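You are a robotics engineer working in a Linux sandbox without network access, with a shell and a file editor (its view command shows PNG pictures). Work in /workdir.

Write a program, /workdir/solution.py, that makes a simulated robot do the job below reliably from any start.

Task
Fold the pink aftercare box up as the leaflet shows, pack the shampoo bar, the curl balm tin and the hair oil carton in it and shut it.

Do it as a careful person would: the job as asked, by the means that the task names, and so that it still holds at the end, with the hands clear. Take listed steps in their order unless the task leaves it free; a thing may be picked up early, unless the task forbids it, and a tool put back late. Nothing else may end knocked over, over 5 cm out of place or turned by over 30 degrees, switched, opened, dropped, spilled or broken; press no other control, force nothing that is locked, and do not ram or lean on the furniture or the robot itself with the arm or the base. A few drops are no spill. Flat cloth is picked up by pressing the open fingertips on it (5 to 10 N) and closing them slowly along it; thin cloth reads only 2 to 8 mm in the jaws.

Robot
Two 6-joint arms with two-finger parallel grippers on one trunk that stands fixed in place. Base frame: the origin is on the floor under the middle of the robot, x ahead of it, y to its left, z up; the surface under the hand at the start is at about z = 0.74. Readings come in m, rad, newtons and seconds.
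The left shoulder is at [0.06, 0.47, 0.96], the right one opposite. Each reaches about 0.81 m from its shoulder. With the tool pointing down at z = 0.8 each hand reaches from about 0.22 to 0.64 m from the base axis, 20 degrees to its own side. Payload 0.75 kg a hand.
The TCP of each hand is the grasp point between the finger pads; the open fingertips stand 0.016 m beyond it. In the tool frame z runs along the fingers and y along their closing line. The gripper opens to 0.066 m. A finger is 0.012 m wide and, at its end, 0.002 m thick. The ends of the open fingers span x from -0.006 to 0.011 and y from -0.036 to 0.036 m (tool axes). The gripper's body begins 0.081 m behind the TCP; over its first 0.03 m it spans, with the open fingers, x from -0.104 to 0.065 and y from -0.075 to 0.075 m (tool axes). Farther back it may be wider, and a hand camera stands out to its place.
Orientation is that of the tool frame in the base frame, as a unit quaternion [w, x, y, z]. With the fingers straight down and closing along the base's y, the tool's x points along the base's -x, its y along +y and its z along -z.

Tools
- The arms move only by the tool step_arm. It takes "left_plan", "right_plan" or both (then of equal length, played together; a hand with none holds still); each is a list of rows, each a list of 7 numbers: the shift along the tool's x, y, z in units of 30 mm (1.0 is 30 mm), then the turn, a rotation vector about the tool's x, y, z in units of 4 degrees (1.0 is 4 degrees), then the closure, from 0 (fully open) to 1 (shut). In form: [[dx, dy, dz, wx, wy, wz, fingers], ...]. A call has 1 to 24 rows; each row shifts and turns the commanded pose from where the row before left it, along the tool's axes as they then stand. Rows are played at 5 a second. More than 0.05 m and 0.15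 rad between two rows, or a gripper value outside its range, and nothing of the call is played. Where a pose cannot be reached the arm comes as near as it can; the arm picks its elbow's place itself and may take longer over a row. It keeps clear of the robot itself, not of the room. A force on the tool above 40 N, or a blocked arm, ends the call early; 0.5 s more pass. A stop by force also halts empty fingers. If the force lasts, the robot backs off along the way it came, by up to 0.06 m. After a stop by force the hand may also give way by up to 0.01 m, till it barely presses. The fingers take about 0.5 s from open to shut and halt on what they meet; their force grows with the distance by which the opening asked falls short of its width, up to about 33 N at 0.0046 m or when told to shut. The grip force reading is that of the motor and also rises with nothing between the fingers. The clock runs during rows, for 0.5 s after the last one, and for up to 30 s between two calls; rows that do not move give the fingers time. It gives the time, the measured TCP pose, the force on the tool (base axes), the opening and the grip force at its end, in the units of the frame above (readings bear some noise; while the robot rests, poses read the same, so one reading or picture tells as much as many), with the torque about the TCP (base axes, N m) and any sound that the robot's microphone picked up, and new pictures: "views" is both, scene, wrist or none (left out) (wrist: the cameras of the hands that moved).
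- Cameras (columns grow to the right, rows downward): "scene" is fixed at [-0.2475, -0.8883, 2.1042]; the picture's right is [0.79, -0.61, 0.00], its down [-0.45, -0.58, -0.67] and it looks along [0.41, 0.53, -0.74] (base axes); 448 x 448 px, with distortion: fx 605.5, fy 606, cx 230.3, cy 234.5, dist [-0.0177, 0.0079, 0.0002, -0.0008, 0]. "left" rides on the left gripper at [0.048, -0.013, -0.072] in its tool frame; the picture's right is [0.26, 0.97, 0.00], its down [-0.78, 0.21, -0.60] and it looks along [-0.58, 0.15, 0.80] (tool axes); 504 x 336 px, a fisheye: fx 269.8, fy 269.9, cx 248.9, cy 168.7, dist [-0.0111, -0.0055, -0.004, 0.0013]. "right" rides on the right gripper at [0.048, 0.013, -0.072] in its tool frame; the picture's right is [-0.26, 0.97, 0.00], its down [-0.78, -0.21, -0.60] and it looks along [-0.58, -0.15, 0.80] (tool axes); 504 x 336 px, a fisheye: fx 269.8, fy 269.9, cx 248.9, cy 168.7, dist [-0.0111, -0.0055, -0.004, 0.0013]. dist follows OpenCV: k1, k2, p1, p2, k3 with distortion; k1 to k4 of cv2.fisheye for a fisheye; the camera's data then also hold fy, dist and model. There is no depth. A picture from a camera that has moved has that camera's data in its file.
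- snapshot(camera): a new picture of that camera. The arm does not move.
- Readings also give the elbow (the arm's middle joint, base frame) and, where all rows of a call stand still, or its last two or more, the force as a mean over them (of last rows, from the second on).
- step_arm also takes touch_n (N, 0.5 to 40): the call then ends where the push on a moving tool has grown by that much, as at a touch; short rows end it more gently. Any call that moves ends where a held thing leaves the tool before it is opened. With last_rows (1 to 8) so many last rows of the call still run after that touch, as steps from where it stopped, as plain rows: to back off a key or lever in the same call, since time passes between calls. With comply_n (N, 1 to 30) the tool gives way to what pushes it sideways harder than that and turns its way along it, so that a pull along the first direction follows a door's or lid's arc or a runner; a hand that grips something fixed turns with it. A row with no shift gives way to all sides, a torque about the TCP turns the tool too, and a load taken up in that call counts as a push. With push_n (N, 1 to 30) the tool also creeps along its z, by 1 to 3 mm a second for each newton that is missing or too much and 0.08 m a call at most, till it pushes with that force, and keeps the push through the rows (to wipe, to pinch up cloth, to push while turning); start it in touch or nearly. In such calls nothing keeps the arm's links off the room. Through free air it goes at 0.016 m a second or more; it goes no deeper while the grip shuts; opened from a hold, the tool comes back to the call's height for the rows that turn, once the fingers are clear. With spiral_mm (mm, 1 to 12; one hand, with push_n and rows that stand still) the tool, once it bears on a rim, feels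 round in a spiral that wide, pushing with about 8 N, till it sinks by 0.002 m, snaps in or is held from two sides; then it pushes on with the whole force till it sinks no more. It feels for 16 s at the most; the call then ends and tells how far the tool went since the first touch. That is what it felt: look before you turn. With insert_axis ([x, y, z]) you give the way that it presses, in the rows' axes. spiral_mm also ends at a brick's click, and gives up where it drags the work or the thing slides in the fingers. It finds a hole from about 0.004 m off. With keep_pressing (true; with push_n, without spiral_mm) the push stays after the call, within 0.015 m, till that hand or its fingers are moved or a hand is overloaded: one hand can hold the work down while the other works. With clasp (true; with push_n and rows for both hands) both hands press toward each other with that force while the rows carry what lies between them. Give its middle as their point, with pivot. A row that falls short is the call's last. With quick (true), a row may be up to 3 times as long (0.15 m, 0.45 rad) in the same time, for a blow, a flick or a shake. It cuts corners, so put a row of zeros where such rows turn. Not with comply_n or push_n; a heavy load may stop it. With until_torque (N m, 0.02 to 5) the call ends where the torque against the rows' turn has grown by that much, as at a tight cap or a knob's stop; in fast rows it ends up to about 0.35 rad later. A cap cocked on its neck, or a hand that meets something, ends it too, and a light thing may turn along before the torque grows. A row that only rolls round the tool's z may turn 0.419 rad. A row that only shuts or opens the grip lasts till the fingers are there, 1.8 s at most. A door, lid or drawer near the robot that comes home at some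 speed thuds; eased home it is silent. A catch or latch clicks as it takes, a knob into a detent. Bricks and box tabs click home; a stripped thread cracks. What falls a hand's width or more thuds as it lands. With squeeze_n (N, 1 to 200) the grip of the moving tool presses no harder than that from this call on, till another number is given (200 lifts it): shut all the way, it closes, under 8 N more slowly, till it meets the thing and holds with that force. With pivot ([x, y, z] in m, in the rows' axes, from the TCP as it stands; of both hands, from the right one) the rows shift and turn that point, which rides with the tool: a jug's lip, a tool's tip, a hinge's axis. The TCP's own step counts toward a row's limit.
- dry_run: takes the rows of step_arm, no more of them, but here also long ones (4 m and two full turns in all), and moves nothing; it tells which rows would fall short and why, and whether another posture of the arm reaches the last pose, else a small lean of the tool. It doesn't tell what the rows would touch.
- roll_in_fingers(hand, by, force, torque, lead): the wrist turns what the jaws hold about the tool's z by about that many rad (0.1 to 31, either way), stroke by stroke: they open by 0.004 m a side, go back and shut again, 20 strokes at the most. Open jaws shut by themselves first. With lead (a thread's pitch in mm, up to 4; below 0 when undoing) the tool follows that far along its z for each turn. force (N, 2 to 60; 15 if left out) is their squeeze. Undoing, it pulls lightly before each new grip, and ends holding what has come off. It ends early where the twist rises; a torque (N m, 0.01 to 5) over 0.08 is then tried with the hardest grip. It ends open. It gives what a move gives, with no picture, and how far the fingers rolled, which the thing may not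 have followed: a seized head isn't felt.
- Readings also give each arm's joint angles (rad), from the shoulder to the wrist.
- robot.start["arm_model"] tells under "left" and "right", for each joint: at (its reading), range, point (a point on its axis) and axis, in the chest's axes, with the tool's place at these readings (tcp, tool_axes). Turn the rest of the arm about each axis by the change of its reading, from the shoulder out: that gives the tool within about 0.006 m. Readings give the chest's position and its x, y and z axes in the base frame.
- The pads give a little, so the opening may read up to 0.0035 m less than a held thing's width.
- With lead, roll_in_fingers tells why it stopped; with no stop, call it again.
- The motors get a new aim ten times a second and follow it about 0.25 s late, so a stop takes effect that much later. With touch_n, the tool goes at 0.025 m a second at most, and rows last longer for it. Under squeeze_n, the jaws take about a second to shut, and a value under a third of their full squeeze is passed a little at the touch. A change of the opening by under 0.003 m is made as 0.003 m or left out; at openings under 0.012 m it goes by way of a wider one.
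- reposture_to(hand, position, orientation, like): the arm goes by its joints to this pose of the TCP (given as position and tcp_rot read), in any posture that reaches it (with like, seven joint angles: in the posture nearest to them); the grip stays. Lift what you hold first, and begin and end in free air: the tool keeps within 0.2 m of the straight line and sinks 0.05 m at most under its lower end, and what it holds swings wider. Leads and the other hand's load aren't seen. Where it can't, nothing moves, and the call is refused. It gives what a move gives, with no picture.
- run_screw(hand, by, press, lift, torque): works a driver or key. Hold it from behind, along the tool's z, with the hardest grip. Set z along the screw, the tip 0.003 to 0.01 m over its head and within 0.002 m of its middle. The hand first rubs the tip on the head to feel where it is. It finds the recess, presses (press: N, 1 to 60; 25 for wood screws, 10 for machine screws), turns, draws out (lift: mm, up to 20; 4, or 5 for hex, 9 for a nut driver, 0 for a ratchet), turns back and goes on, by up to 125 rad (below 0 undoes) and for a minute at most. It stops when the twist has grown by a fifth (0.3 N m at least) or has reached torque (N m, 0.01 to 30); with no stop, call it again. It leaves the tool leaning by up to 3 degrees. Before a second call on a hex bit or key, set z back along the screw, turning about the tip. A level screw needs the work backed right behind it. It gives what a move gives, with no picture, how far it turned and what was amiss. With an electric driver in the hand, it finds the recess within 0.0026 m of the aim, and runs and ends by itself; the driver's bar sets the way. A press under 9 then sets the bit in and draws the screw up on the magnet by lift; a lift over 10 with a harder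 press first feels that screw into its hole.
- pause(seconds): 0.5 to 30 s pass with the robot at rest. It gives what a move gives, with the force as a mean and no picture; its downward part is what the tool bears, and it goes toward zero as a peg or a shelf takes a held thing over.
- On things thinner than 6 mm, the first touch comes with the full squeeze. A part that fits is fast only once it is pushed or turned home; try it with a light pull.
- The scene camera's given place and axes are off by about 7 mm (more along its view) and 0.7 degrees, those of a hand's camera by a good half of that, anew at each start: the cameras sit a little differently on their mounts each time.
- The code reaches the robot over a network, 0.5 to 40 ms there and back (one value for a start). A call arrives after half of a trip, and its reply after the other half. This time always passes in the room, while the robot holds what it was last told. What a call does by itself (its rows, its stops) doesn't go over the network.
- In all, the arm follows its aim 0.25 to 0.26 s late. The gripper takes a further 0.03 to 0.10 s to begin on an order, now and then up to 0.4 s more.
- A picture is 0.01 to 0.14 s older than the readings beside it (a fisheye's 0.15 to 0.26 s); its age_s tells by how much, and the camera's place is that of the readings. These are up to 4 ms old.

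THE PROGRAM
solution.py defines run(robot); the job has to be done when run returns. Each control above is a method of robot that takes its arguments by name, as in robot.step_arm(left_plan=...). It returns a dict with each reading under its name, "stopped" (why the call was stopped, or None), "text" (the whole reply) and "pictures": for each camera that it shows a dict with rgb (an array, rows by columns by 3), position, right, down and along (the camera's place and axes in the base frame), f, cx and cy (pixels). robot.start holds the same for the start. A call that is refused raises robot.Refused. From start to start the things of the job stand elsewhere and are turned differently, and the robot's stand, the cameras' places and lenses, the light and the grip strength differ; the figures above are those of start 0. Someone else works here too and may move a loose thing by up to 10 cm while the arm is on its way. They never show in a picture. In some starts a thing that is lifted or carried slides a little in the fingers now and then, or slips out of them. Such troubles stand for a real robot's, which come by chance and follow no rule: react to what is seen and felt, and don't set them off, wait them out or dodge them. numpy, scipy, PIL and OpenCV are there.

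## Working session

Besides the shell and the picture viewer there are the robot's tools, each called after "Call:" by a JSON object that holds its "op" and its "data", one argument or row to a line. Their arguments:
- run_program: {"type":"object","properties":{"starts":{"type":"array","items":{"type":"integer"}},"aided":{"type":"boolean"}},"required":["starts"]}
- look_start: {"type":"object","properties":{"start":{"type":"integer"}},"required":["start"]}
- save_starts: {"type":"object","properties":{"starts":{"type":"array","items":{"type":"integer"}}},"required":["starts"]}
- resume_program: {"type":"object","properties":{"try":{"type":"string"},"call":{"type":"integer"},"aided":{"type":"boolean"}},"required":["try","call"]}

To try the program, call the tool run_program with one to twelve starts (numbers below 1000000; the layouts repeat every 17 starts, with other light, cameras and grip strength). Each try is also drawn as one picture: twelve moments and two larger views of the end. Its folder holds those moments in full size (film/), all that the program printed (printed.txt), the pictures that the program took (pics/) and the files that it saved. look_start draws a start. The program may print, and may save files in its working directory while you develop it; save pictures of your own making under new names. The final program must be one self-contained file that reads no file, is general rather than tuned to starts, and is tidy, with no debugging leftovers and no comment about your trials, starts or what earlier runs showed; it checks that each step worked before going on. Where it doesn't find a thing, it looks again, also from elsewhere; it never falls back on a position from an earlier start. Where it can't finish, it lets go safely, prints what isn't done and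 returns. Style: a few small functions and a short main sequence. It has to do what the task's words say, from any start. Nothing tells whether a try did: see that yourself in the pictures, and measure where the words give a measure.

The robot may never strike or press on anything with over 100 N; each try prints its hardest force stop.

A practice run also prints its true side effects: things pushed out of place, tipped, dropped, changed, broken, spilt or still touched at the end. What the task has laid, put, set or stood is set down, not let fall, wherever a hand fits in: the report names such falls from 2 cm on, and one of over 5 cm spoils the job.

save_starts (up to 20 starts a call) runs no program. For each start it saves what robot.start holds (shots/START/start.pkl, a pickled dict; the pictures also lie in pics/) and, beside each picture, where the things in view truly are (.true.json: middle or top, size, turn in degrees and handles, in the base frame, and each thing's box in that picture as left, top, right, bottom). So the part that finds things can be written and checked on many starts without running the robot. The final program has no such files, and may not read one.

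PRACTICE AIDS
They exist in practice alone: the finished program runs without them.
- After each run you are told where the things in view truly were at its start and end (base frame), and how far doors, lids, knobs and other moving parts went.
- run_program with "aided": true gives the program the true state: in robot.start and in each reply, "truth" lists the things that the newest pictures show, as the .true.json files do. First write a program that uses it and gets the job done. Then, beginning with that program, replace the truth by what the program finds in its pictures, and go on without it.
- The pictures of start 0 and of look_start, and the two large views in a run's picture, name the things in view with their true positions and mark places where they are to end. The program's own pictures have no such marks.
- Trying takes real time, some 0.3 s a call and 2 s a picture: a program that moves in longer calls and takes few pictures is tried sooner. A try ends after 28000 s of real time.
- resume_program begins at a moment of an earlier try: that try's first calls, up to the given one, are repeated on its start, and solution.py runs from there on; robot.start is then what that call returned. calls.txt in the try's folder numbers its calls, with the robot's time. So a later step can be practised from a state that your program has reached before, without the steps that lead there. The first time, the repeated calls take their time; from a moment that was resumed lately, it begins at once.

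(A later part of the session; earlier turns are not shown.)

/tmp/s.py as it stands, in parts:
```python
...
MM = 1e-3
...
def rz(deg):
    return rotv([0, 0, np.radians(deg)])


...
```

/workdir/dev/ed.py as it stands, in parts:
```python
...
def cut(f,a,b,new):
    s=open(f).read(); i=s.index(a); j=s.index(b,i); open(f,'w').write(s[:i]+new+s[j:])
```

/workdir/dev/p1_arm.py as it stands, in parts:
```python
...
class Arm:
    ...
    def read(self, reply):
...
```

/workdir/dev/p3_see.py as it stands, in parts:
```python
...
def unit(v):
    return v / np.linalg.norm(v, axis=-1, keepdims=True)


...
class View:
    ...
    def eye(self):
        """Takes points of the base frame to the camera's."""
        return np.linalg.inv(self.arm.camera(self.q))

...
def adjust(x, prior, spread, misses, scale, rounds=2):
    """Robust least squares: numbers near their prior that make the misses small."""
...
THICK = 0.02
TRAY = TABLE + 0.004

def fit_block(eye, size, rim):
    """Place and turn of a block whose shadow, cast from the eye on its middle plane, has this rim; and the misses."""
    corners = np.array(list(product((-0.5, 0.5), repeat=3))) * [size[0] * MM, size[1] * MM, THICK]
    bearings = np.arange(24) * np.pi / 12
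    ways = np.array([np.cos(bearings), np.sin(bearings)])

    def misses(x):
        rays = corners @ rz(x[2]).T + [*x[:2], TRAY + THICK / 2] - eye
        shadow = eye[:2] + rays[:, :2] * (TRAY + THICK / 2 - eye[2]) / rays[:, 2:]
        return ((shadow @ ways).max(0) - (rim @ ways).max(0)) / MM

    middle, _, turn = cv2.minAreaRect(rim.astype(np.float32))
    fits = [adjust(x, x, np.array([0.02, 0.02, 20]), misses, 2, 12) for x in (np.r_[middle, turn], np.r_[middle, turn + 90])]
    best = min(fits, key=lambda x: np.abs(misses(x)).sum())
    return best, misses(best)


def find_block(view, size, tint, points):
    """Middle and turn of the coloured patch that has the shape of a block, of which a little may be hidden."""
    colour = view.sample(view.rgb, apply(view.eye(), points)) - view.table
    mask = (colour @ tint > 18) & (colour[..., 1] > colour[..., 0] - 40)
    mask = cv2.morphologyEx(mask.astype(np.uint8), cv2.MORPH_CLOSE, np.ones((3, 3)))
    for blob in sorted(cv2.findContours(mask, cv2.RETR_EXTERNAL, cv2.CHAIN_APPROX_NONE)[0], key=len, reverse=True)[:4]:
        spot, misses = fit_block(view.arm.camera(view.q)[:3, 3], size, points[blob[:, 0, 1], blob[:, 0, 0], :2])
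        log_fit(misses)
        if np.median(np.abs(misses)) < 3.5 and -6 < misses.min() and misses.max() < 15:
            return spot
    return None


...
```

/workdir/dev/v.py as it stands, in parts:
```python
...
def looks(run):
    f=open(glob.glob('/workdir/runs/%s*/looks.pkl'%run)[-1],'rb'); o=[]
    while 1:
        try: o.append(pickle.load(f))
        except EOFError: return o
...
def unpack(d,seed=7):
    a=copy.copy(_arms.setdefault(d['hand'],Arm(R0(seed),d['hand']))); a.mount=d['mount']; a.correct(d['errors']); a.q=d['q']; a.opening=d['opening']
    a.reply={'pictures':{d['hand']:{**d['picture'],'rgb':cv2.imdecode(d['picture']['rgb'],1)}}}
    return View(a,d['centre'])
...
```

```bash
cd /workdir; cat dev/dbg.py dev/gb.py dev/lg.sh dev/ed.py; ls runs | tail -20
```

```text
import pickle,os,time,builtins,traceback
np.set_printoptions(precision=3, suppress=True, linewidth=200)
FAKE=os.environ.get('FAKE'); VERB=0; RESUME=None
LOG=open('log.txt','w'); J=None; LOOKS=[]; STATES={}; TRUE={}; LAST={}; T0=time.time()
SHORT={n:''.join(w[0] for w in n.split())+(n.split()[-1][1] if n in('lid','left side','right side') else '') for n in HINGES}
def say(*a): builtins.print(*a,file=LOG,flush=True)
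def print(*a): builtins.print(*a); say(J.robot.n,'PRINT',*a)
def tr(r): return {t['name'][19:] if t['name'].startswith('pink') else t['name']:t for t in r.get('truth',[])}
def ang(r):
    T=tr(r); o=[]
    if '' in T: t=T['']; o.append('(%d %d %d y%.0f t%.0f)'%(*np.round((np.array(t['centre'])-[0,0,.741])/MM),t['yaw'],t['tilt']))
    return ' '.join(o+['%s:%.0f'%(SHORT[n],T[n]['now']) for n in HINGES if n in T and abs(T[n]['now']-LAST.get(n,0))>1.5 and not LAST.update({n:T[n]['now']})])
def log(tag,a,level=0):
    B=np.linalg.inv(J.box.panel('base')); T=B@a.tip(); A=B@a.tip(a.aim)
    say(' '*(2+level)+str(J.robot.n),a.name[0],tag,'%d,%d,%d'%tuple((T[:3,3]/MM).round()),'e%.0f,%.0f,%.0f'%tuple((T-A)[:3,3]/MM),'w',round(a.opening/MM,1),'g',a.reply[a.name+'_gripper_force'],'F%.0f,%.0f,%.0f'%tuple(B[:3,:3]@a.force),ang(a.reply))
def log_score(score,r,c):
    s=score.copy(); s[max(r-20,0):r+20,max(c-20,0):c+20]=0; say('   ring %.2f %.2f'%(score.max(),s.max()))
def log_fit(m): say('   fit %.1f %.1f %.1f'%(np.median(np.abs(m)),m.min(),m.max()))
def log_good(name,spot,seen):
    t=TRUE.get(name); b=TRUE.get(''); o=''
    if seen is not None:
        p=apply(np.linalg.inv(J.box.panel('base')),[*seen[:2],0])[:2]/MM; o='box frame %d %d %d'%(*p,(seen[2]-J.box.yaw)%180)
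        if t and b: o+=' true %d %d z%d %d tilt %d'%(*(rz(-b['yaw'])@(np.array(t['centre'])-b['centre'])/MM),(t['yaw']-b['yaw'])%180,t['tilt'])
    say(J.robot.n,'GOOD',name,o)
def log_glance(view):
    if FAKE: return
    keep('glance',[view],after=state(J.box)); sc,most=agreement([view],J.box,PIECES); b=TRUE.get(''); o=''
    if b and J.gauge is not None: o='err %.0f %.0f %.1f'%tuple(np.array([(J.box.x-b['centre'][0])/MM,(J.box.y-b['centre'][1])/MM,J.box.yaw-b['yaw']])-J.gauge)
    say(' ',J.robot.n,view.arm.name[0],'glance %.2f of %d'%(sc/max(most,1),most),o)
class Count:
    def __init__(s,r,n): s.r=r; s.n=n; s.start=r.start; s.Refused=r.Refused; s.peak=0; s.t=0
    def __getattr__(s,k):
        def f(**kw):
            s.n+=1; r=getattr(s.r,k)(**kw); s.t=r['time_s']; TRUE.update(tr(r))
            s.peak=max(s.peak,*[np.linalg.norm(r[h+'_ft_force']) for h in ('left','right')])
            if r.get('stopped'): say(s.n,'STOP',r['stopped'][:110])
            for key in r:
                if not key.startswith(('stop','text','time','left','right','chest','truth','pictures','arm_model')) and r[key]: say(s.n,'KEY',key,r[key])
            return r
        return f
def pack_view(v): return dict(hand=v.arm.name,errors=v.arm.errors,mount=v.arm.mount,q=v.q,opening=v.opening,centre=v.centre,picture={**v.picture,'rgb':cv2.imencode('.png',v.picture['rgb'])[1]})
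def keep(kind,views,**more):
    with open('looks.pkl','ab') as f: pickle.dump(dict(kind=kind,n=J.robot.n,views=[pack_view(v) for v in views],truth=dict(TRUE),**more),f)
def state(b): return b.x,b.y,b.yaw,dict(b.fold)
def checkpoint():
    STATES[J.robot.n]=pickle.dumps(dict(box=state(J.box),rest=(J.focus,J.first_y,J.spots,J.stage,J.gauge),arms=[{k:v for k,v in a.__dict__.items() if k not in('robot','reply')} for a in (J.left,J.right)]))
    pickle.dump(STATES,open('states.pkl','wb'))
_view=View.__init__
def _v(s,arm,centre):
    s.picture,s.centre=arm.reply['pictures'].get(arm.name),centre
    if not FAKE: _view(s,arm,centre)
View.__init__=_v
_fit=fit_box
def fit_box(views,box,names,turn):
    before=state(box); t=time.time(); q=1 if FAKE else _fit(views,box,names,turn); o=''
    if not FAKE: keep('box',views,before=before,after=state(box),names=list(names))
    if '' in TRUE and not FAKE:
        b=TRUE['']; d=np.array([(box.x-b['centre'][0])/MM,(box.y-b['centre'][1])/MM,box.yaw-b['yaw']])
        if J.gauge is None: J.gauge=d
        o='err %.0f %.0f %.1f'%tuple(d-J.gauge)
    say(J.robot.n,'LOOK t%d q%.2f (%d %d %.0f)'%(J.robot.t,q,box.x/MM,box.y/MM,box.yaw),o,*['%s:%.0f'%(SHORT[n],box.fold[n])+('[%.0f]'%TRUE[n]['now'] if n in TRUE and abs(TRUE[n]['now']-box.fold[n])>2.5 and not FAKE else '') for n in HINGES if abs(box.fold[n]-before[3][n])>2.5 or n in names and len(names)<7 or n in TRUE and abs(TRUE[n]['now']-box.fold[n])>2.5 and not FAKE],'peak %.0f'%J.robot.peak); J.robot.peak=0
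    return q
_moved=has_moved
def has_moved(view,box):
    if FAKE: return False
    keep('glance',[view],after=state(box)); x,y=box.x,box.y; r=_moved(view,box); sc,most=agreement([view],box,PIECES)
    say('' if r else ' ',J.robot.n,view.arm.name[0],'glance %.2f of %d by %.0f %.0f'%(sc/max(most,1),most,(box.x-x)/MM,(box.y-y)/MM),'MOVED'*int(r)); return r
_look=Job.look
def look(s,*c): _look(s,*c); checkpoint()
Job.look=look
_cal=calibrate
def calibrate(arm,box,pairs,spread):
    if FAKE: return 0
    if arm is J.left: J.gauge=None
    e=_cal(arm,box,pairs,spread); keep('cal',[v for v,_ in pairs],after=state(box))
    say(J.robot.n,'CAL',arm.name,len(pairs),round(e,2),np.degrees(arm.offset).round(1),(arm.errors[6:12]/MM).round(1),np.degrees(arm.errors[12:]).round(1),'(%d %d %.0f)'%(box.x/MM,box.y/MM,box.yaw)); return e
_good=find_good
def find_good(view,name,centre,half):
    if FAKE: return J.spots[name]*[1,1,0] if np.size(J.spots.get(name))==3 and abs(J.spots[name][2]-.75)<.05 else np.array([*TRUE[name]['centre'][:2],TRUE[name]['yaw']])
    keep('good',[view],name=name,centre=centre,half=half,after=state(J.box)); return _good(view,name,centre,half)
if FAKE:
    def refine(*a): pass
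    def pair_roughly(view,box): box.x,box.y,box.yaw=*TRUE['']['centre'][:2],TRUE['']['yaw']; return True
_job=Job.__init__
def _j(s,robot):
    global J; J=s; n=0; s.robot=Count(robot,0); s.gauge=None; s.stage=0; s.doubted=np.zeros(2); TRUE.update(tr(robot.start))
    if RESUME and robot.start['time_s']>1:
        d,n=[(d,n) for d,n in RESUME if abs(float([l for l in open('/workdir/runs/%s/calls.txt'%d) if l.split()[0].rstrip('.:')==str(n)][0].split()[1].rstrip('s:'))-robot.start['time_s'])<900][0] if len(RESUME)>1 else RESUME[0]
        S=pickle.loads(pickle.load(open('/workdir/runs/%s/states.pkl'%d,'rb'))[n]); s.robot.n=n
        s.left,s.right=Arm.__new__(Arm),Arm.__new__(Arm)
        for a,D in zip((s.left,s.right),S['arms']): a.clicks=0; a.__dict__.update(D); a.robot=s.robot; a.correct(a.errors); a.read(robot.start)
        s.box=Box(*S['box'][:3]); s.box.fold=S['box'][3]; s.focus,s.first_y,s.spots,s.stage,s.gauge=S['rest']
    else: _job(s,s.robot)
Job.__init__=_j
def staged(i,f):
    def g(job):
        if i<job.stage or i>UPTO: return
        job.stage=i; checkpoint(); say(job.robot.n,'STAGE',f.__name__,'t%d real %d'%(job.robot.t,time.time()-T0))
        try: f(job)
        except Exception as e:
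            if not isinstance(e,Mishap): say(traceback.format_exc())
            raise
    return g
UPTO=9
STEPS=[staged(i,f) for i,f in enumerate(STEPS)]
exec(open('/workdir/dev/v.py').read())
for run in sys.argv[1:]:
  for L in looks(run):
    if L['kind']!='good' or 'tin' in L['name']: continue
    v=unpack(L['views'][0]); SC=[]; s=find_good(v,L['name'],L['centre'],L['half']); b=mkbox(L['after']); tb=L['truth']['']; t=L['truth'].get(L['name'])
    if t is None: continue
    true=rz(-tb['yaw'])@(np.array(t['centre'])-tb['centre'])/MM
    if s is None: print(run[-2:],L['n'],L['name'][:4],'NONE',true[:2].round(),SC[:2]); continue
    p=apply(np.linalg.inv(b.panel('base')),[*s[:2],0])[:2]/MM
    print(run[-2:],L['n'],L['name'][:4],'close' if L['half']<.1 else 'box  ' if abs(true[1])<70 else 'far  ',(p-true[:2]).round(),round((s[2]-b.yaw-t['yaw']+tb['yaw']+90)%180-90),SC)
#!/bin/sh
# lg.sh RUN FROM_STAGE TO_STAGE
sed -n "/STAGE $2/,/STAGE $3/p" /workdir/runs/$1/log.txt | cut -c1-170 | sed 's/stopped in.*left the tool.*/left/'
def sub(f,a,b,n=1):
    s=open(f).read(); assert s.count(a)>=1,(f,a); assert n==0 or s.count(a)==n,(f,a,s.count(a)); open(f,'w').write(s.replace(a,b))
def cut(f,a,b,new):
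    s=open(f).read(); i=s.index(a); j=s.index(b,i); open(f,'w').write(s[:i]+new+s[j:])
066_start1
066_start3
066_start4
066_start8
067_start8
068_start8
069_start1
070_start8
071_start8
072_start23
072_start26
072_start27
072_start31
073_start27
074_start27
075_start34
075_start36
075_start37
075_start38
075_start42
```

```bash
cd /workdir; for s in 34 37 38; do echo == $s; dev/lg.sh 075_start$s pack shut; done
```

```text
== 34
621 STAGE pack t1075 real 1330
623 GOOD shampoo bar box frame 6 -335 75 true 10 -338 z13 76 tilt 0
625 GOOD shampoo bar box frame 7 -334 75 true 10 -338 z13 76 tilt 0
   627 r down 18 9,-333,32 e2,1,1 w 65.9 g 0.0 F-0,-0,2 (379 79 0 y1 t0) bw:35 li:0
   628 r down 5 8,-334,20 e-0,1,2 w 65.9 g 0.1 F2,1,2 (379 79 0 y1 t0)
   629 r down 0 5,-335,12 e-2,-1,-1 w 65.9 g 0.0 F-0,-1,2 (379 79 0 y1 t0)
  630 r gripped 5,-335,12 e-2,-0,-1 w 47.7 g 8.3 F-0,-1,4 (379 79 0 y1 t0)
   633 r down 55 -28,-22,65 e-1,1,-2 w 47.7 g 8.4 F-3,-5,0 (379 79 0 y1 t0)
   634 r down 40 -27,-21,53 e-0,2,1 w 47.7 g 8.4 F1,2,1 (379 79 0 y1 t0)
   635 r down 24 -28,-22,35 e-1,1,-1 w 47.7 g 8.5 F1,1,2 (379 79 0 y1 t0)
   636 r down 12 -29,-24,23 e-2,-1,-1 w 47.7 g 8.5 F1,2,2 (379 79 0 y1 t0)
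  637 r put -28,-24,11 e-1,-1,-1 w 47.7 g 9.1 F-2,-3,6 (379 80 0 y1 t0)
  642 r glance 0.89 of 157 err -1 1 0.3
642 GOOD shampoo bar box frame -24 -24 89 true -26 -28 z12 90 tilt 0
   ring 0.49 0.23
645 GOOD curl balm tin box frame 77 -363 179 true 83 -363 z13 64 tilt 0
   ring 0.48 0.23
647 GOOD curl balm tin box frame 29 -358 179 true 31 -357 z13 67 tilt 0
647 PRINT packing the curl balm tin - it is no longer where it was
   ring 0.69 0.30
654 GOOD curl balm tin box frame 26 -358 179 true 31 -357 z13 67 tilt 0
   ring 0.60 0.22
657 GOOD curl balm tin box frame 26 -359 179 true 31 -357 z13 67 tilt 0
   659 r down 18 27,-358,31 e0,1,-0 w 65.9 g 0.1 F-2,-2,1 (379 80 0 y1 t0)
   660 r down 5 27,-359,18 e0,0,-0 w 65.9 g 0.0 F-4,-1,2 (379 80 0 y1 t0)
   661 r down 0 27,-359,13 e0,1,0 w 65.9 g 0.1 F-2,-0,1 (379 80 0 y1 t0)
  662 r gripped 28,-359,13 e1,1,-0 w 48.8 g 6.3 F-2,-1,2 (379 80 0 y1 t0)
   665 r down 55 -18,40,67 e2,-1,0 w 48.8 g 6.6 F-3,-3,1 (379 80 0 y1 t0)
   666 r down 40 -19,40,52 e1,-1,-0 w 48.8 g 7.0 F-1,-2,2 (379 80 0 y1 t0)
   667 r down 24 -22,40,33 e-2,-1,-3 w 48.8 g 6.3 F-5,-6,3 (379 80 0 y1 t0)
   668 r down 12 -21,43,25 e-1,2,1 w 48.8 g 6.4 F-4,-8,2 (379 80 0 y1 t0)
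  669 r put -22,43,13 e-2,2,1 w 48.8 g 6.7 F-3,-6,6 (377 79 0 y1 t0)
  674 r glance 0.74 of 163 err 0 -0 1.4
   ring 0.73 0.15
674 GOOD curl balm tin box frame -20 46 179 true -19 44 z12 58 tilt 0
677 GOOD hair oil carton box frame 152 -381 68 true 166 -382 z13 70 tilt 0
679 GOOD hair oil carton box frame 152 -383 67 true 166 -382 z13 70 tilt 0
   681 r down 18 155,-383,33 e3,1,2 w 52.2 g 0.1 F-1,-0,2 (373 78 0 y0 t0)
   682 r down 5 154,-383,20 e1,1,2 w 52.2 g 0.1 F0,1,2 (373 78 0 y0 t0)
   683 r down 0 153,-383,14 e1,1,1 w 52.2 g 0.1 F-1,-1,2 (373 78 0 y0 t0)
  684 r gripped 153,-384,13 e1,0,-0 w 27.4 g 8.1 F-1,-1,4 (373 78 0 y0 t0)
   687 r down 55 41,2,67 e0,-0,0 w 27.4 g 7.9 F-3,-2,2 (373 78 0 y0 t0)
   688 r down 40 38,0,47 e-3,-2,-5 w 27.4 g 8.1 F-6,-5,2 (373 78 0 y0 t0)
   689 r down 24 40,2,35 e-1,-0,-1 w 27.4 g 8.4 F-3,-3,2 (373 78 0 y0 t0)
   690 r down 12 41,2,24 e-0,0,0 w 27.4 g 8.2 F-5,-6,2 (373 78 0 y0 t0)
  691 r put 43,5,22 e2,3,10 w 27.0 g 8.2 F-4,-5,11 (374 78 1 y1 t0)
  696 r glance 0.82 of 165 err -0 1 0.6
696 GOOD hair oil carton box frame 41 3 86 true 39 1 z12 91 tilt 0
703 LOOK t1209 q0.94 (369 70 0) err -1 2 0.1 wt:78[84] iw:98[95] peak 15
703 STAGE shut t1209 real 1457
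== 37
615 STAGE pack t1047 real 1290
617 GOOD shampoo bar box frame 146 -339 125 true 142 -341 z13 125 tilt 0
619 GOOD shampoo bar box frame 139 -333 125 true 142 -341 z13 125 tilt 0
   621 r down 18 140,-335,31 e1,-1,0 w 66.0 g 0.0 F1,0,2 (359 58 0 y-1 t0) bw:35 li:0
   622 r down 5 138,-335,18 e-2,-1,0 w 66.0 g 0.0 F0,-0,2 (359 58 0 y-1 t0)
   623 r down 0 138,-333,13 e-1,0,0 w 66.0 g 0.0 F-0,-0,3 (359 58 0 y-1 t0)
  624 r gripped 138,-332,12 e-1,2,-1 w 47.6 g 7.9 F-3,-1,4 (359 58 0 y-1 t0)
   627 r down 55 -27,-22,67 e-0,1,0 w 47.6 g 8.3 F1,2,1 (359 58 0 y-1 t0)
   628 r down 40 -29,-23,53 e-2,-0,1 w 47.6 g 8.5 F1,1,2 (359 58 0 y-1 t0)
   629 r down 24 -28,-23,34 e-1,-0,-2 w 47.6 g 7.8 F-0,-0,1 (359 58 0 y-1 t0)
   630 r down 12 -28,-23,23 e-1,0,-1 w 47.6 g 8.4 F-0,1,1 (359 58 0 y-1 t0)
  631 r put -28,-22,10 e-1,1,-2 w 47.6 g 8.2 F-0,2,2 (359 58 0 y-1 t0)
  636 r glance 0.84 of 154 err 2 -2 -0.7
636 GOOD shampoo bar box frame -25 -26 89 true -26 -32 z12 89 tilt 0
   ring 0.60 0.19
639 GOOD curl balm tin box frame 76 -378 179 true 75 -381 z13 113 tilt 0
   ring 0.68 0.17
641 GOOD curl balm tin box frame 75 -379 179 true 75 -381 z13 113 tilt 0
   643 r down 18 73,-381,29 e-3,-1,-2 w 65.6 g 0.1 F-2,-1,2 (359 58 0 y-1 t0)
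   644 r down 5 74,-379,18 e-2,1,-0 w 65.6 g 0.1 F-3,-1,2 (359 58 0 y-1 t0)
   645 r down 0 74,-379,12 e-2,1,-1 w 65.6 g 0.0 F-3,-1,3 (359 58 0 y-1 t0)
  646 r gripped 75,-379,11 e-1,1,-2 w 0.0 g 12.1 F-0,-0,1 (359 58 0 y-1 t0)
646 PRINT packing the curl balm tin - it is not between the fingers
   ring 0.62 0.25
653 GOOD curl balm tin box frame 116 -338 179 true 114 -342 z13 113 tilt 0
   ring 0.69 0.23
656 GOOD curl balm tin box frame 115 -341 179 true 114 -342 z13 113 tilt 0
   658 r down 18 115,-340,32 e-1,2,1 w 66.0 g 0.0 F0,-0,2 (359 58 0 y-1 t0)
   659 r down 5 117,-341,20 e1,1,2 w 66.0 g 0.2 F1,1,1 (359 58 0 y-1 t0)
   660 r down 0 116,-341,14 e-0,0,1 w 66.0 g 0.0 F0,0,2 (359 58 0 y-1 t0)
  661 r gripped 115,-343,12 e-0,-1,-1 w 48.6 g 8.1 F1,-0,3 (359 58 0 y-1 t0)
   664 r down 55 -20,41,66 e0,0,-1 w 48.6 g 8.7 F0,2,2 (359 58 0 y-1 t0)
   665 r down 40 -20,41,52 e0,0,-0 w 48.6 g 8.3 F1,1,2 (359 58 0 y-1 t0)
   666 r down 24 -19,42,37 e1,1,1 w 48.6 g 8.0 F1,3,2 (359 58 0 y-1 t0)
   667 r down 12 -22,39,22 e-2,-2,-2 w 48.6 g 8.2 F-2,-2,2 (359 58 0 y-1 t0)
  668 r put -20,40,10 e-0,-1,-2 w 48.6 g 8.2 F-3,-6,4 (359 58 0 y-1 t0)
  673 r glance 0.85 of 164 err 2 -1 -0.5
   ring 0.58 0.17
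673 GOOD curl balm tin box frame -22 40 179 true -19 40 z12 103 tilt 0
676 GOOD hair oil carton box frame 17 -416 117 true 15 -417 z13 118 tilt 0
678 GOOD hair oil carton box frame 14 -416 117 true 15 -417 z13 118 tilt 0
   680 r down 18 15,-417,31 e1,-0,-0 w 52.0 g 0.0 F2,-0,2 (357 57 0 y-1 t0)
   681 r down 5 14,-417,19 e-0,-0,1 w 52.0 g 0.1 F2,0,2 (357 57 0 y-1 t0)
   682 r down 0 13,-417,13 e-1,-0,0 w 52.0 g 0.0 F2,-1,2 (357 57 0 y-1 t0)
  683 r gripped 12,-416,12 e-2,-0,-1 w 27.2 g 8.6 F-0,-0,2 (357 57 0 y-1 t0)
   686 r down 55 42,3,68 e1,1,1 w 27.2 g 8.5 F1,2,1 (357 57 0 y-1 t0)
   687 r down 40 41,2,52 e0,0,0 w 27.2 g 8.3 F1,2,3 (357 57 0 y-1 t0)
   688 r down 24 41,2,36 e-0,-0,0 w 27.2 g 8.1 F1,2,2 (357 57 0 y-1 t0)
   689 r down 12 41,2,23 e0,-0,-1 w 27.2 g 8.0 F2,1,2 (357 57 0 y-1 t0)
  690 r put 42,1,10 e1,-1,-2 w 27.2 g 8.1 F2,1,4 (357 57 0 y-1 t0)
  695 r glance 0.79 of 187 err 2 -0 -0.9
695 GOOD hair oil carton box frame 37 0 88 true 38 -3 z12 89 tilt 0
702 LOOK t1190 q0.94 (372 69 1) err 4 -0 -1.1 wt:77[84] iw:98[95] rlw:89[92] peak 10
702 STAGE shut t1190 real 1416
== 38
597 STAGE pack t1026 real 1274
599 GOOD shampoo bar box frame 41 -295 13 true 38 -299 z13 13 tilt 0
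601 GOOD shampoo bar box frame 44 -297 13 true 38 -299 z13 13 tilt 0
   603 r down 18 45,-297,33 e1,1,2 w 66.1 g 0.1 F-0,0,2 (371 70 0 y0 t0) wt:84 bw:35 li:0
   604 r down 5 44,-297,18 e-0,-0,0 w 66.1 g 0.1 F0,1,2 (371 70 0 y0 t0)
   605 r down 0 44,-298,13 e0,-0,0 w 66.1 g 0.1 F1,0,3 (371 70 0 y0 t0)
  606 r gripped 46,-298,12 e1,-1,-1 w 47.9 g 6.2 F0,0,3 (371 70 0 y0 t0)
   609 r down 55 -28,-22,67 e-1,1,0 w 47.9 g 5.8 F0,-0,2 (371 70 0 y0 t0)
   610 r down 40 -27,-22,51 e0,1,-1 w 47.9 g 6.7 F1,2,1 (371 70 0 y0 t0)
   611 r down 24 -27,-23,36 e-0,-0,-0 w 47.9 g 6.0 F1,1,2 (371 70 0 y0 t0)
   612 r down 12 -27,-24,25 e-0,-1,1 w 47.9 g 6.7 F0,1,2 (371 70 0 y0 t0)
  613 r put -26,-23,11 e1,0,-1 w 47.9 g 6.5 F-1,2,3 (371 70 0 y0 t0)
  618 r glance 0.89 of 175 err 1 1 -0.2
618 GOOD shampoo bar box frame -24 -26 89 true -26 -29 z12 90 tilt 0
   ring 0.68 0.21
621 GOOD curl balm tin box frame 52 -375 0 true 51 -375 z13 1 tilt 0
   ring 0.61 0.25
623 GOOD curl balm tin box frame 52 -377 0 true 51 -375 z13 1 tilt 0
   625 r down 18 52,-378,31 e-1,-0,-0 w 65.7 g 0.0 F-1,-1,2 (371 69 0 y0 t0)
   626 r down 5 52,-378,18 e-1,-0,0 w 65.7 g 0.1 F-1,0,2 (371 69 0 y0 t0)
   627 r down 0 51,-378,13 e-2,-0,-0 w 65.7 g 0.0 F-3,-1,2 (371 69 0 y0 t0)
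  628 r gripped 52,-378,12 e-1,-1,-1 w 49.0 g 4.9 F-1,-0,2 (371 69 0 y0 t0)
   632 r down 55 -21,41,67 e-1,0,0 w 49.0 g 4.6 F0,1,2 (371 69 0 y0 t0)
   633 r down 40 -21,42,52 e-1,1,-0 w 49.0 g 4.5 F0,1,2 (371 69 0 y0 t0)
   634 r down 24 -21,42,36 e-1,1,-0 w 49.0 g 4.8 F0,2,2 (371 69 0 y0 t0)
   635 r down 12 -22,39,20 e-2,-2,-4 w 49.0 g 4.4 F-1,-2,1 (371 69 0 y0 t0)
  636 r put -22,41,11 e-2,-0,-1 w 49.0 g 4.4 F-3,-6,5 (371 70 0 y0 t0)
  641 r glance 0.91 of 179 err 1 -0 -0.1
   ring 0.68 0.25
641 GOOD curl balm tin box frame -22 43 0 true -20 44 z12 171 tilt 0
646 GOOD hair oil carton box frame 67 -444 5 true 65 -446 z13 6 tilt 0
648 GOOD hair oil carton box frame 66 -444 5 true 65 -446 z13 6 tilt 0
   650 r down 18 67,-445,32 e1,-0,1 w 51.7 g 0.0 F1,-0,2 (369 68 0 y0 t0)
   651 r down 5 67,-445,25 e1,0,7 w 51.7 g 0.1 F-3,-2,18 (369 68 0 y0 t0)
651 PRINT packing the hair oil carton - something is in the way
658 GOOD hair oil carton box frame 55 -415 3 true 52 -418 z13 4 tilt 0
661 GOOD hair oil carton box frame 53 -417 3 true 52 -418 z13 4 tilt 0
   663 r down 18 53,-416,30 e-1,1,-1 w 52.1 g 0.0 F-2,0,2 (369 68 0 y0 t0)
   664 r down 5 52,-417,18 e-1,-0,0 w 52.1 g 0.1 F-0,-0,2 (369 68 0 y0 t0)
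   665 r down 0 52,-418,14 e-1,-0,1 w 52.1 g 0.0 F0,-0,2 (369 68 0 y0 t0)
  666 r gripped 53,-417,12 e-1,0,-1 w 27.4 g 6.8 F-2,-0,1 (369 68 0 y0 t0)
   669 r down 55 42,1,68 e1,-1,1 w 27.4 g 6.9 F-2,-0,0 (369 68 0 y0 t0)
   670 r down 40 42,0,52 e1,-2,0 w 27.4 g 7.1 F1,1,2 (369 68 0 y0 t0)
   671 r down 24 41,1,35 e0,-1,-1 w 27.4 g 7.1 F1,-1,2 (369 68 0 y0 t0)
   672 r down 12 38,0,20 e-3,-2,-4 w 27.4 g 7.3 F-4,-6,1 (369 68 0 y0 t0)
  673 r put 40,2,11 e-1,0,-1 w 27.4 g 7.7 F1,1,2 (369 68 0 y0 t0)
  678 r glance 0.84 of 170 err -0 0 0.2
678 GOOD hair oil carton box frame 40 1 87 true 37 -2 z12 90 tilt 0
685 LOOK t1161 q0.94 (372 67 0) err 1 -0 0.1 wt:77[84] iw:98[95] peak 19
685 STAGE shut t1161 real 1397
```

```bash
cd /workdir/dev; cat v.py; python3 gb.py 075_start34 075_start36 075_start37 075_start38 075_start42 072_start23 072_start26 072_start31 074_start27 2>&1 | cut -c1-140
```

```text
# offline vision harness
import sys,pickle,numpy as np,glob,json,time,copy
sys.path.insert(0,'/workdir/dev')
from u import sheet
exec(''.join(open('/workdir/dev/'+f).read() for f in('p1_arm.py','p2_box.py','p3_see.py')))
np.set_printoptions(precision=3,suppress=True,linewidth=200)
class R0:
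    def __init__(s,n=7): s.start=pickle.load(open(f'/workdir/shots/{n}/start.pkl','rb'))
def draw(view,poses,scale=2,pink=False):
    im=view.rgb.astype(np.uint8) if not pink else np.dstack([(view.pink*200+30).clip(0,255).astype(np.uint8)]*3)
    im=im.copy(); im[view.known<.5]=im[view.known<.5]//2+np.uint8([0,0,60])
    im=cv2.resize(im,None,fx=scale,fy=scale,interpolation=cv2.INTER_CUBIC)
    for u,v in view.pixels(BLANK.contour(poses)[2]): cv2.circle(im,(int((u+.5)*scale),int((v+.5)*scale)),1,(0,200,0),-1)
    return im[::-1,::-1].copy()
def log_score(score,r,c):
    global SC
    s=score.copy(); s[max(r-20,0):r+20,max(c-20,0):c+20]=0; SC=(round(float(score.max()),2),round(float(s.max()),2))
def log_fit(m):
    global SC
    SC=SC+[np.round([np.median(np.abs(m)),m.min(),m.max()],1).tolist()] if isinstance(SC,list) else []
SC=[]
def looks(run):
    f=open(glob.glob('/workdir/runs/%s*/looks.pkl'%run)[-1],'rb'); o=[]
    while 1:
        try: o.append(pickle.load(f))
        except EOFError: return o
_arms={}
def unpack(d,seed=7):
    a=copy.copy(_arms.setdefault(d['hand'],Arm(R0(seed),d['hand']))); a.mount=d['mount']; a.correct(d['errors']); a.q=d['q']; a.opening=d['opening']
    a.reply={'pictures':{d['hand']:{**d['picture'],'rgb':cv2.imdecode(d['picture']['rgb'],1)}}}
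    return View(a,d['centre'])
def mkbox(st):
    b=Box(*st[:3]); b.fold=dict(st[3]); return b
def truefold(L,b):
    for n in HINGES:
        if n in L['truth']: b.fold[n]=L['truth'][n]['now']
    return b
34 623 sham far   [-5.  1.] 0 [[0.6, -0.6, 2.0]]
34 625 sham close [-4.  1.] 0 [[1.0, -0.4, 1.7]]
34 642 sham box   [1. 4.] 1 [[2.6, -0.2, 6.0]]
34 677 hair far   [-15.  -1.] -1 [[59.6, -98.2, 19.2], [0.5, -1.1, 1.1]]
34 679 hair close [-14.  -4.] -2 [[0.9, -0.0, 1.5]]
34 696 hair box   [-1.  0.] -2 [[1.5, 0.1, 2.8]]
36 597 sham far   [1. 2.] 0 [[0.7, -1.2, 1.5]]
36 599 sham close [0. 5.] 0 [[1.0, -1.1, 4.1]]
36 616 sham box   [3. 6.] 0 [[2.3, 0.1, 7.9]]
36 641 hair far   [-2.  2.] 0 [[60.4, -90.1, 9.8], [25.4, -44.5, -0.0], [0.2, -0.7, 0.4]]
36 643 hair close [-2.  1.] -1 [[0.3, -0.6, 0.8]]
36 660 hair box   [4. 6.] 0 [[2.0, -0.4, 9.4]]
37 617 sham far   [3. 3.] 1 [[0.6, -1.8, 1.3]]
37 619 sham close [-1.  5.] 0 [[1.2, -0.6, 6.0]]
37 636 sham box   [2. 6.] -1 [[2.5, -0.0, 7.2]]
37 676 hair far   [1. 2.] -1 [[69.2, -93.7, 0.0], [0.6, -1.4, 1.2]]
37 678 hair close [-0.  1.] 0 [[0.6, -0.4, 1.1]]
37 695 hair box   [-1.  1.] 0 [[0.8, -0.4, 2.4]]
38 599 sham far   [2. 2.] -1 [[0.9, -0.2, 1.9]]
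38 601 sham close [2. 2.] 0 [[0.4, -0.3, 1.0]]
38 618 sham box   [1. 3.] -1 [[2.4, 0.1, 6.0]]
38 644 hair NONE [  65. -446.] [[21.6, -30.0, 0.4], [0.9, -0.8, 20.9]]
38 646 hair far   [1. 1.] 0 [[0.3, -0.5, 0.8]]
38 648 hair close [2. 2.] 0 [[0.3, -0.7, 0.4]]
38 658 hair far   [0. 1.] -1 [[12.9, -31.3, 21.3], [0.2, -0.6, 0.7]]
38 661 hair close [1. 2.] 0 [[0.2, -0.4, 0.5]]
38 678 hair box   [0. 1.] 0 [[1.1, -0.2, 2.2]]
42 626 sham far   [1. 1.] 0 [[0.7, -0.6, 2.4]]
42 628 sham close [0. 3.] 0 [[0.4, -0.7, 1.0]]
42 645 sham box   [1. 2.] -1 [[2.8, 0.2, 4.6]]
42 670 hair far   [-149.  136.] -63 [[1.5, -1.8, 8.6]]
42 672 hair NONE [ -16. -267.] []
42 678 hair far   [-4.  1.] 0 [[0.9, -0.5, 9.7]]
42 681 hair close [-5.  1.] 0 [[0.2, -0.7, 0.5]]
42 698 hair box   [1. 2.] 0 [[1.2, -0.3, 2.8]]
23 694 sham far   [-1. -1.] -1 [[0.7, -1.5, 1.5]]
23 696 sham close [-2. -0.] -1 [[1.0, -0.9, 1.9]]
23 710 sham box   [2. 5.] 1 [[2.4, 0.0, 6.8]]
23 746 hair far   [-4.  0.] -1 [[66.3, -99.4, 16.3], [13.1, -20.0, 0.5], [10.7, -10.1, 23.7], [0.6, -0.8, 1.5]]
23 748 hair close [-6. -1.] -2 [[0.3, -0.4, 0.7]]
23 762 hair box   [5. 5.] 1 [[1.9, -0.4, 8.0]]
26 660 sham far   [-1.  1.] -1 [[0.5, -0.7, 0.7]]
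26 662 sham close [0. 4.] 0 [[0.5, -0.9, 0.8]]
26 676 sham box   [1. 1.] 1 [[2.1, 0.6, 3.8]]
26 698 hair NONE [ 230. -151.] [[33.4, -53.5, 26.6], [42.2, -73.8, 20.1]]
26 700 hair far   [-3.  2.] -1 [[58.0, -97.3, 26.4], [0.4, -1.6, 1.0]]
26 702 hair close [-3.  0.] -1 [[0.4, -1.2, 0.1]]
26 714 hair far   [-1.  1.] -1 [[0.3, -1.4, 0.6]]
26 717 hair close [-3. -1.] -1 [[0.4, -1.1, 0.3]]
26 729 hair far   [-2.  1.] -1 [[0.2, -1.2, 0.6]]
26 732 hair close [-1. -2.] -1 [[1.4, -0.2, 7.2]]
26 746 hair box   [0. 3.] -1 [[14.1, -53.1, 0.8], [1.5, 0.7, 3.2]]
31 684 sham far   [-1.  2.] 0 [[1.0, -0.5, 2.7]]
31 686 sham close [-4.  1.] 0 [[1.1, -0.6, 1.6]]
31 700 sham box   [3. 6.] -1 [[2.4, -0.0, 7.5]]
31 722 hair far   [-4.  1.] -1 [[0.6, -0.6, 1.4]]
31 724 hair close [-5.  1.] 0 [[0.3, -0.3, 0.9]]
31 738 hair box   [-0.  3.] 0 [[2.2, 0.7, 3.5]]
27 680 sham far   [-1.  0.] -1 [[0.9, -0.8, 3.6]]
27 682 sham close [-3. -2.] -1 [[0.8, -0.1, 1.4]]
27 699 sham box   [3. 5.] 0 [[2.4, 0.0, 7.9]]
27 724 hair NONE [ -80. -195.] [[27.9, -41.2, -0.8], [0.9, -0.2, 27.9]]
27 726 hair close [-0.  0.] 0 [[0.7, -0.2, 2.9]]
27 743 hair box   [-1.  2.] 2 [[1.6, 0.2, 3.8]]
```

```bash
cd /workdir/dev; cp p3_see.py /tmp/p3_a.py; python3 - <<'E'
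from ed import *
cut('p3_see.py','def fit_block','def find_block','''def fit_block(eye, size, rim):
    """Place and turn of a block whose shadow, cast from the eye on its middle plane, has this rim; and the misses."""
    corners = np.array(list(product((-0.5, 0.5), repeat=3))) * [size[0] * MM, size[1] * MM, THICK]
    bearings = np.arange(24) * np.pi / 12
    ways = np.array([np.cos(bearings), np.sin(bearings)])

    def misses(x):
        rays = corners @ rz(x[2]).T + [*x[:2], TRAY + THICK / 2] - eye
        shadow = eye[:2] + rays[:, :2] * (TRAY + THICK / 2 - eye[2]) / rays[:, 2:]
        return ((shadow @ ways).max(0) - (rim @ ways).max(0)) / MM

    middle, _, turn = cv2.minAreaRect(rim.astype(np.float32))
    trust = np.interp(unit(middle - eye[:2]) @ ways, (-0.7, 0), (0.2, 1))  # the near side is apt to be hidden
    fits = [adjust(x, x, np.array([0.02, 0.02, 20]), lambda x: trust * misses(x), 2, 12)
            for x in (np.r_[middle, turn], np.r_[middle, turn + 90])]
    best = min(fits, key=lambda x: np.abs(misses(x)).sum())
    return best, misses(best)


''')
E
python3 gb.py 075_start34 075_start36 075_start37 075_start38 075_start42 072_start23 072_start26 072_start31 074_start27 2>&1 | grep -E "sham|box|NONE|-149" | cut -c1-110
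```

```text
34 623 sham far   [-5.  0.] 0 [[0.5, -0.8, 2.4]]
34 625 sham close [-4. -0.] 0 [[0.7, -0.7, 2.5]]
34 642 sham box   [-2. -1.] -1 [[1.3, -0.4, 8.2]]
34 696 hair box   [-2. -1.] -2 [[1.1, -1.4, 4.3]]
36 597 sham far   [1. 1.] 0 [[0.6, -1.1, 1.9]]
36 599 sham close [0. 5.] 0 [[0.4, -0.8, 5.0]]
36 616 sham box   [-1. -1.] 0 [[2.1, -0.2, 8.9]]
36 660 hair box   [-1. -0.] -2 [[0.9, -0.7, 10.7]]
37 617 sham far   [3. 3.] 1 [[0.5, -1.5, 1.6]]
37 619 sham close [-1.  4.] 0 [[0.5, -0.5, 6.8]]
37 636 sham box   [-2.  1.] 0 [[2.0, -0.4, 8.9]]
37 695 hair box   [-2. -0.] -1 [[0.8, -0.8, 2.2]]
38 599 sham far   [1. 1.] -1 [[0.5, -0.5, 2.4]]
38 601 sham close [2. 2.] 0 [[0.4, -0.6, 1.2]]
38 618 sham box   [-2. -2.] -1 [[1.4, -0.5, 7.3]]
38 644 hair NONE [  65. -446.] [[18.3, -34.2, 3.8], [1.4, -1.3, 18.9]]
38 678 hair box   [-1.  0.] -1 [[0.7, -0.9, 3.2]]
42 626 sham far   [0. 0.] 0 [[0.8, -0.8, 2.8]]
42 628 sham close [0. 3.] 0 [[0.3, -0.6, 1.5]]
42 645 sham box   [-2. -1.] -1 [[1.3, -0.1, 7.5]]
42 672 hair NONE [ -16. -267.] []
42 698 hair box   [-0.  0.] 0 [[0.9, -1.5, 3.6]]
23 694 sham far   [-2. -1.] -2 [[0.6, -1.7, 2.1]]
23 696 sham close [-2. -1.] -1 [[0.5, -0.5, 2.7]]
23 710 sham box   [-2. -0.] -2 [[1.8, -0.3, 7.5]]
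23 762 hair box   [-0. -0.] -1 [[0.6, -0.4, 9.9]]
26 660 sham far   [-1.  1.] -1 [[0.5, -0.9, 0.9]]
26 662 sham close [0. 3.] 0 [[0.4, -0.8, 1.2]]
26 676 sham box   [-1. -2.] -1 [[1.5, -0.3, 6.6]]
26 698 hair NONE [ 230. -151.] [[33.5, -53.4, 26.6], [43.7, -72.5, 21.0]]
26 746 hair box   [-1.  1.] -2 [[13.5, -53.7, 1.1], [0.8, -0.4, 4.8]]
31 684 sham far   [-2.  1.] -1 [[0.6, -0.7, 3.7]]
31 686 sham close [-3.  0.] -1 [[0.6, -0.5, 2.5]]
31 700 sham box   [-2.  0.] -2 [[2.1, -0.5, 8.2]]
31 738 hair box   [-3.  0.] -1 [[1.0, -0.6, 6.1]]
27 680 sham far   [-2. -1.] 0 [[0.8, -0.9, 4.9]]
27 682 sham close [-3. -1.] -1 [[0.8, -0.9, 1.7]]
27 699 sham box   [-1. -1.] -1 [[1.8, -0.5, 8.9]]
27 724 hair NONE [ -80. -195.] [[29.2, -40.3, -0.6], [3.3, -0.5, 25.0]]
27 743 hair box   [-3.  1.] -1 [[0.8, -0.5, 5.4]]
```

```bash
cd /workdir/dev; ./lg.sh 075_start42 pack shut | grep -E "GOOD|PRINT"; cat > /tmp/s.py <<'E'
exec(open('/workdir/dev/v.py').read())
ims=[unpack(L['views'][0]).rgb.astype(np.uint8)[::-1,::-1] for L in looks('075_start42') if L['kind']=='good' and L['n'] in (670,672,678,698)]
cv2.imwrite('/tmp/a.png',np.vstack([np.hstack(ims[:2]),np.hstack(ims[2:4])])[...,::-1])
E
python3 /tmp/s.py
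```

```text
626 GOOD shampoo bar box frame 135 -285 86 true 133 -288 z13 86 tilt 0
628 GOOD shampoo bar box frame 134 -281 85 true 133 -288 z13 86 tilt 0
645 GOOD shampoo bar box frame -25 -26 89 true -27 -30 z12 90 tilt 0
648 GOOD curl balm tin box frame 54 -277 179 true 55 -277 z13 74 tilt 0
650 GOOD curl balm tin box frame 54 -278 179 true 55 -277 z13 74 tilt 0
667 GOOD curl balm tin box frame -22 42 179 true -20 41 z12 64 tilt 0
670 GOOD hair oil carton box frame -164 -129 18 true -16 -267 z13 79 tilt 0
672 GOOD hair oil carton 
672 PRINT packing the hair oil carton - it is no longer where it was
678 GOOD hair oil carton box frame -18 -265 78 true -16 -267 z13 79 tilt 0
681 GOOD hair oil carton box frame -20 -265 78 true -16 -267 z13 79 tilt 0
698 GOOD hair oil carton box frame 41 4 88 true 39 0 z12 89 tilt 0
```

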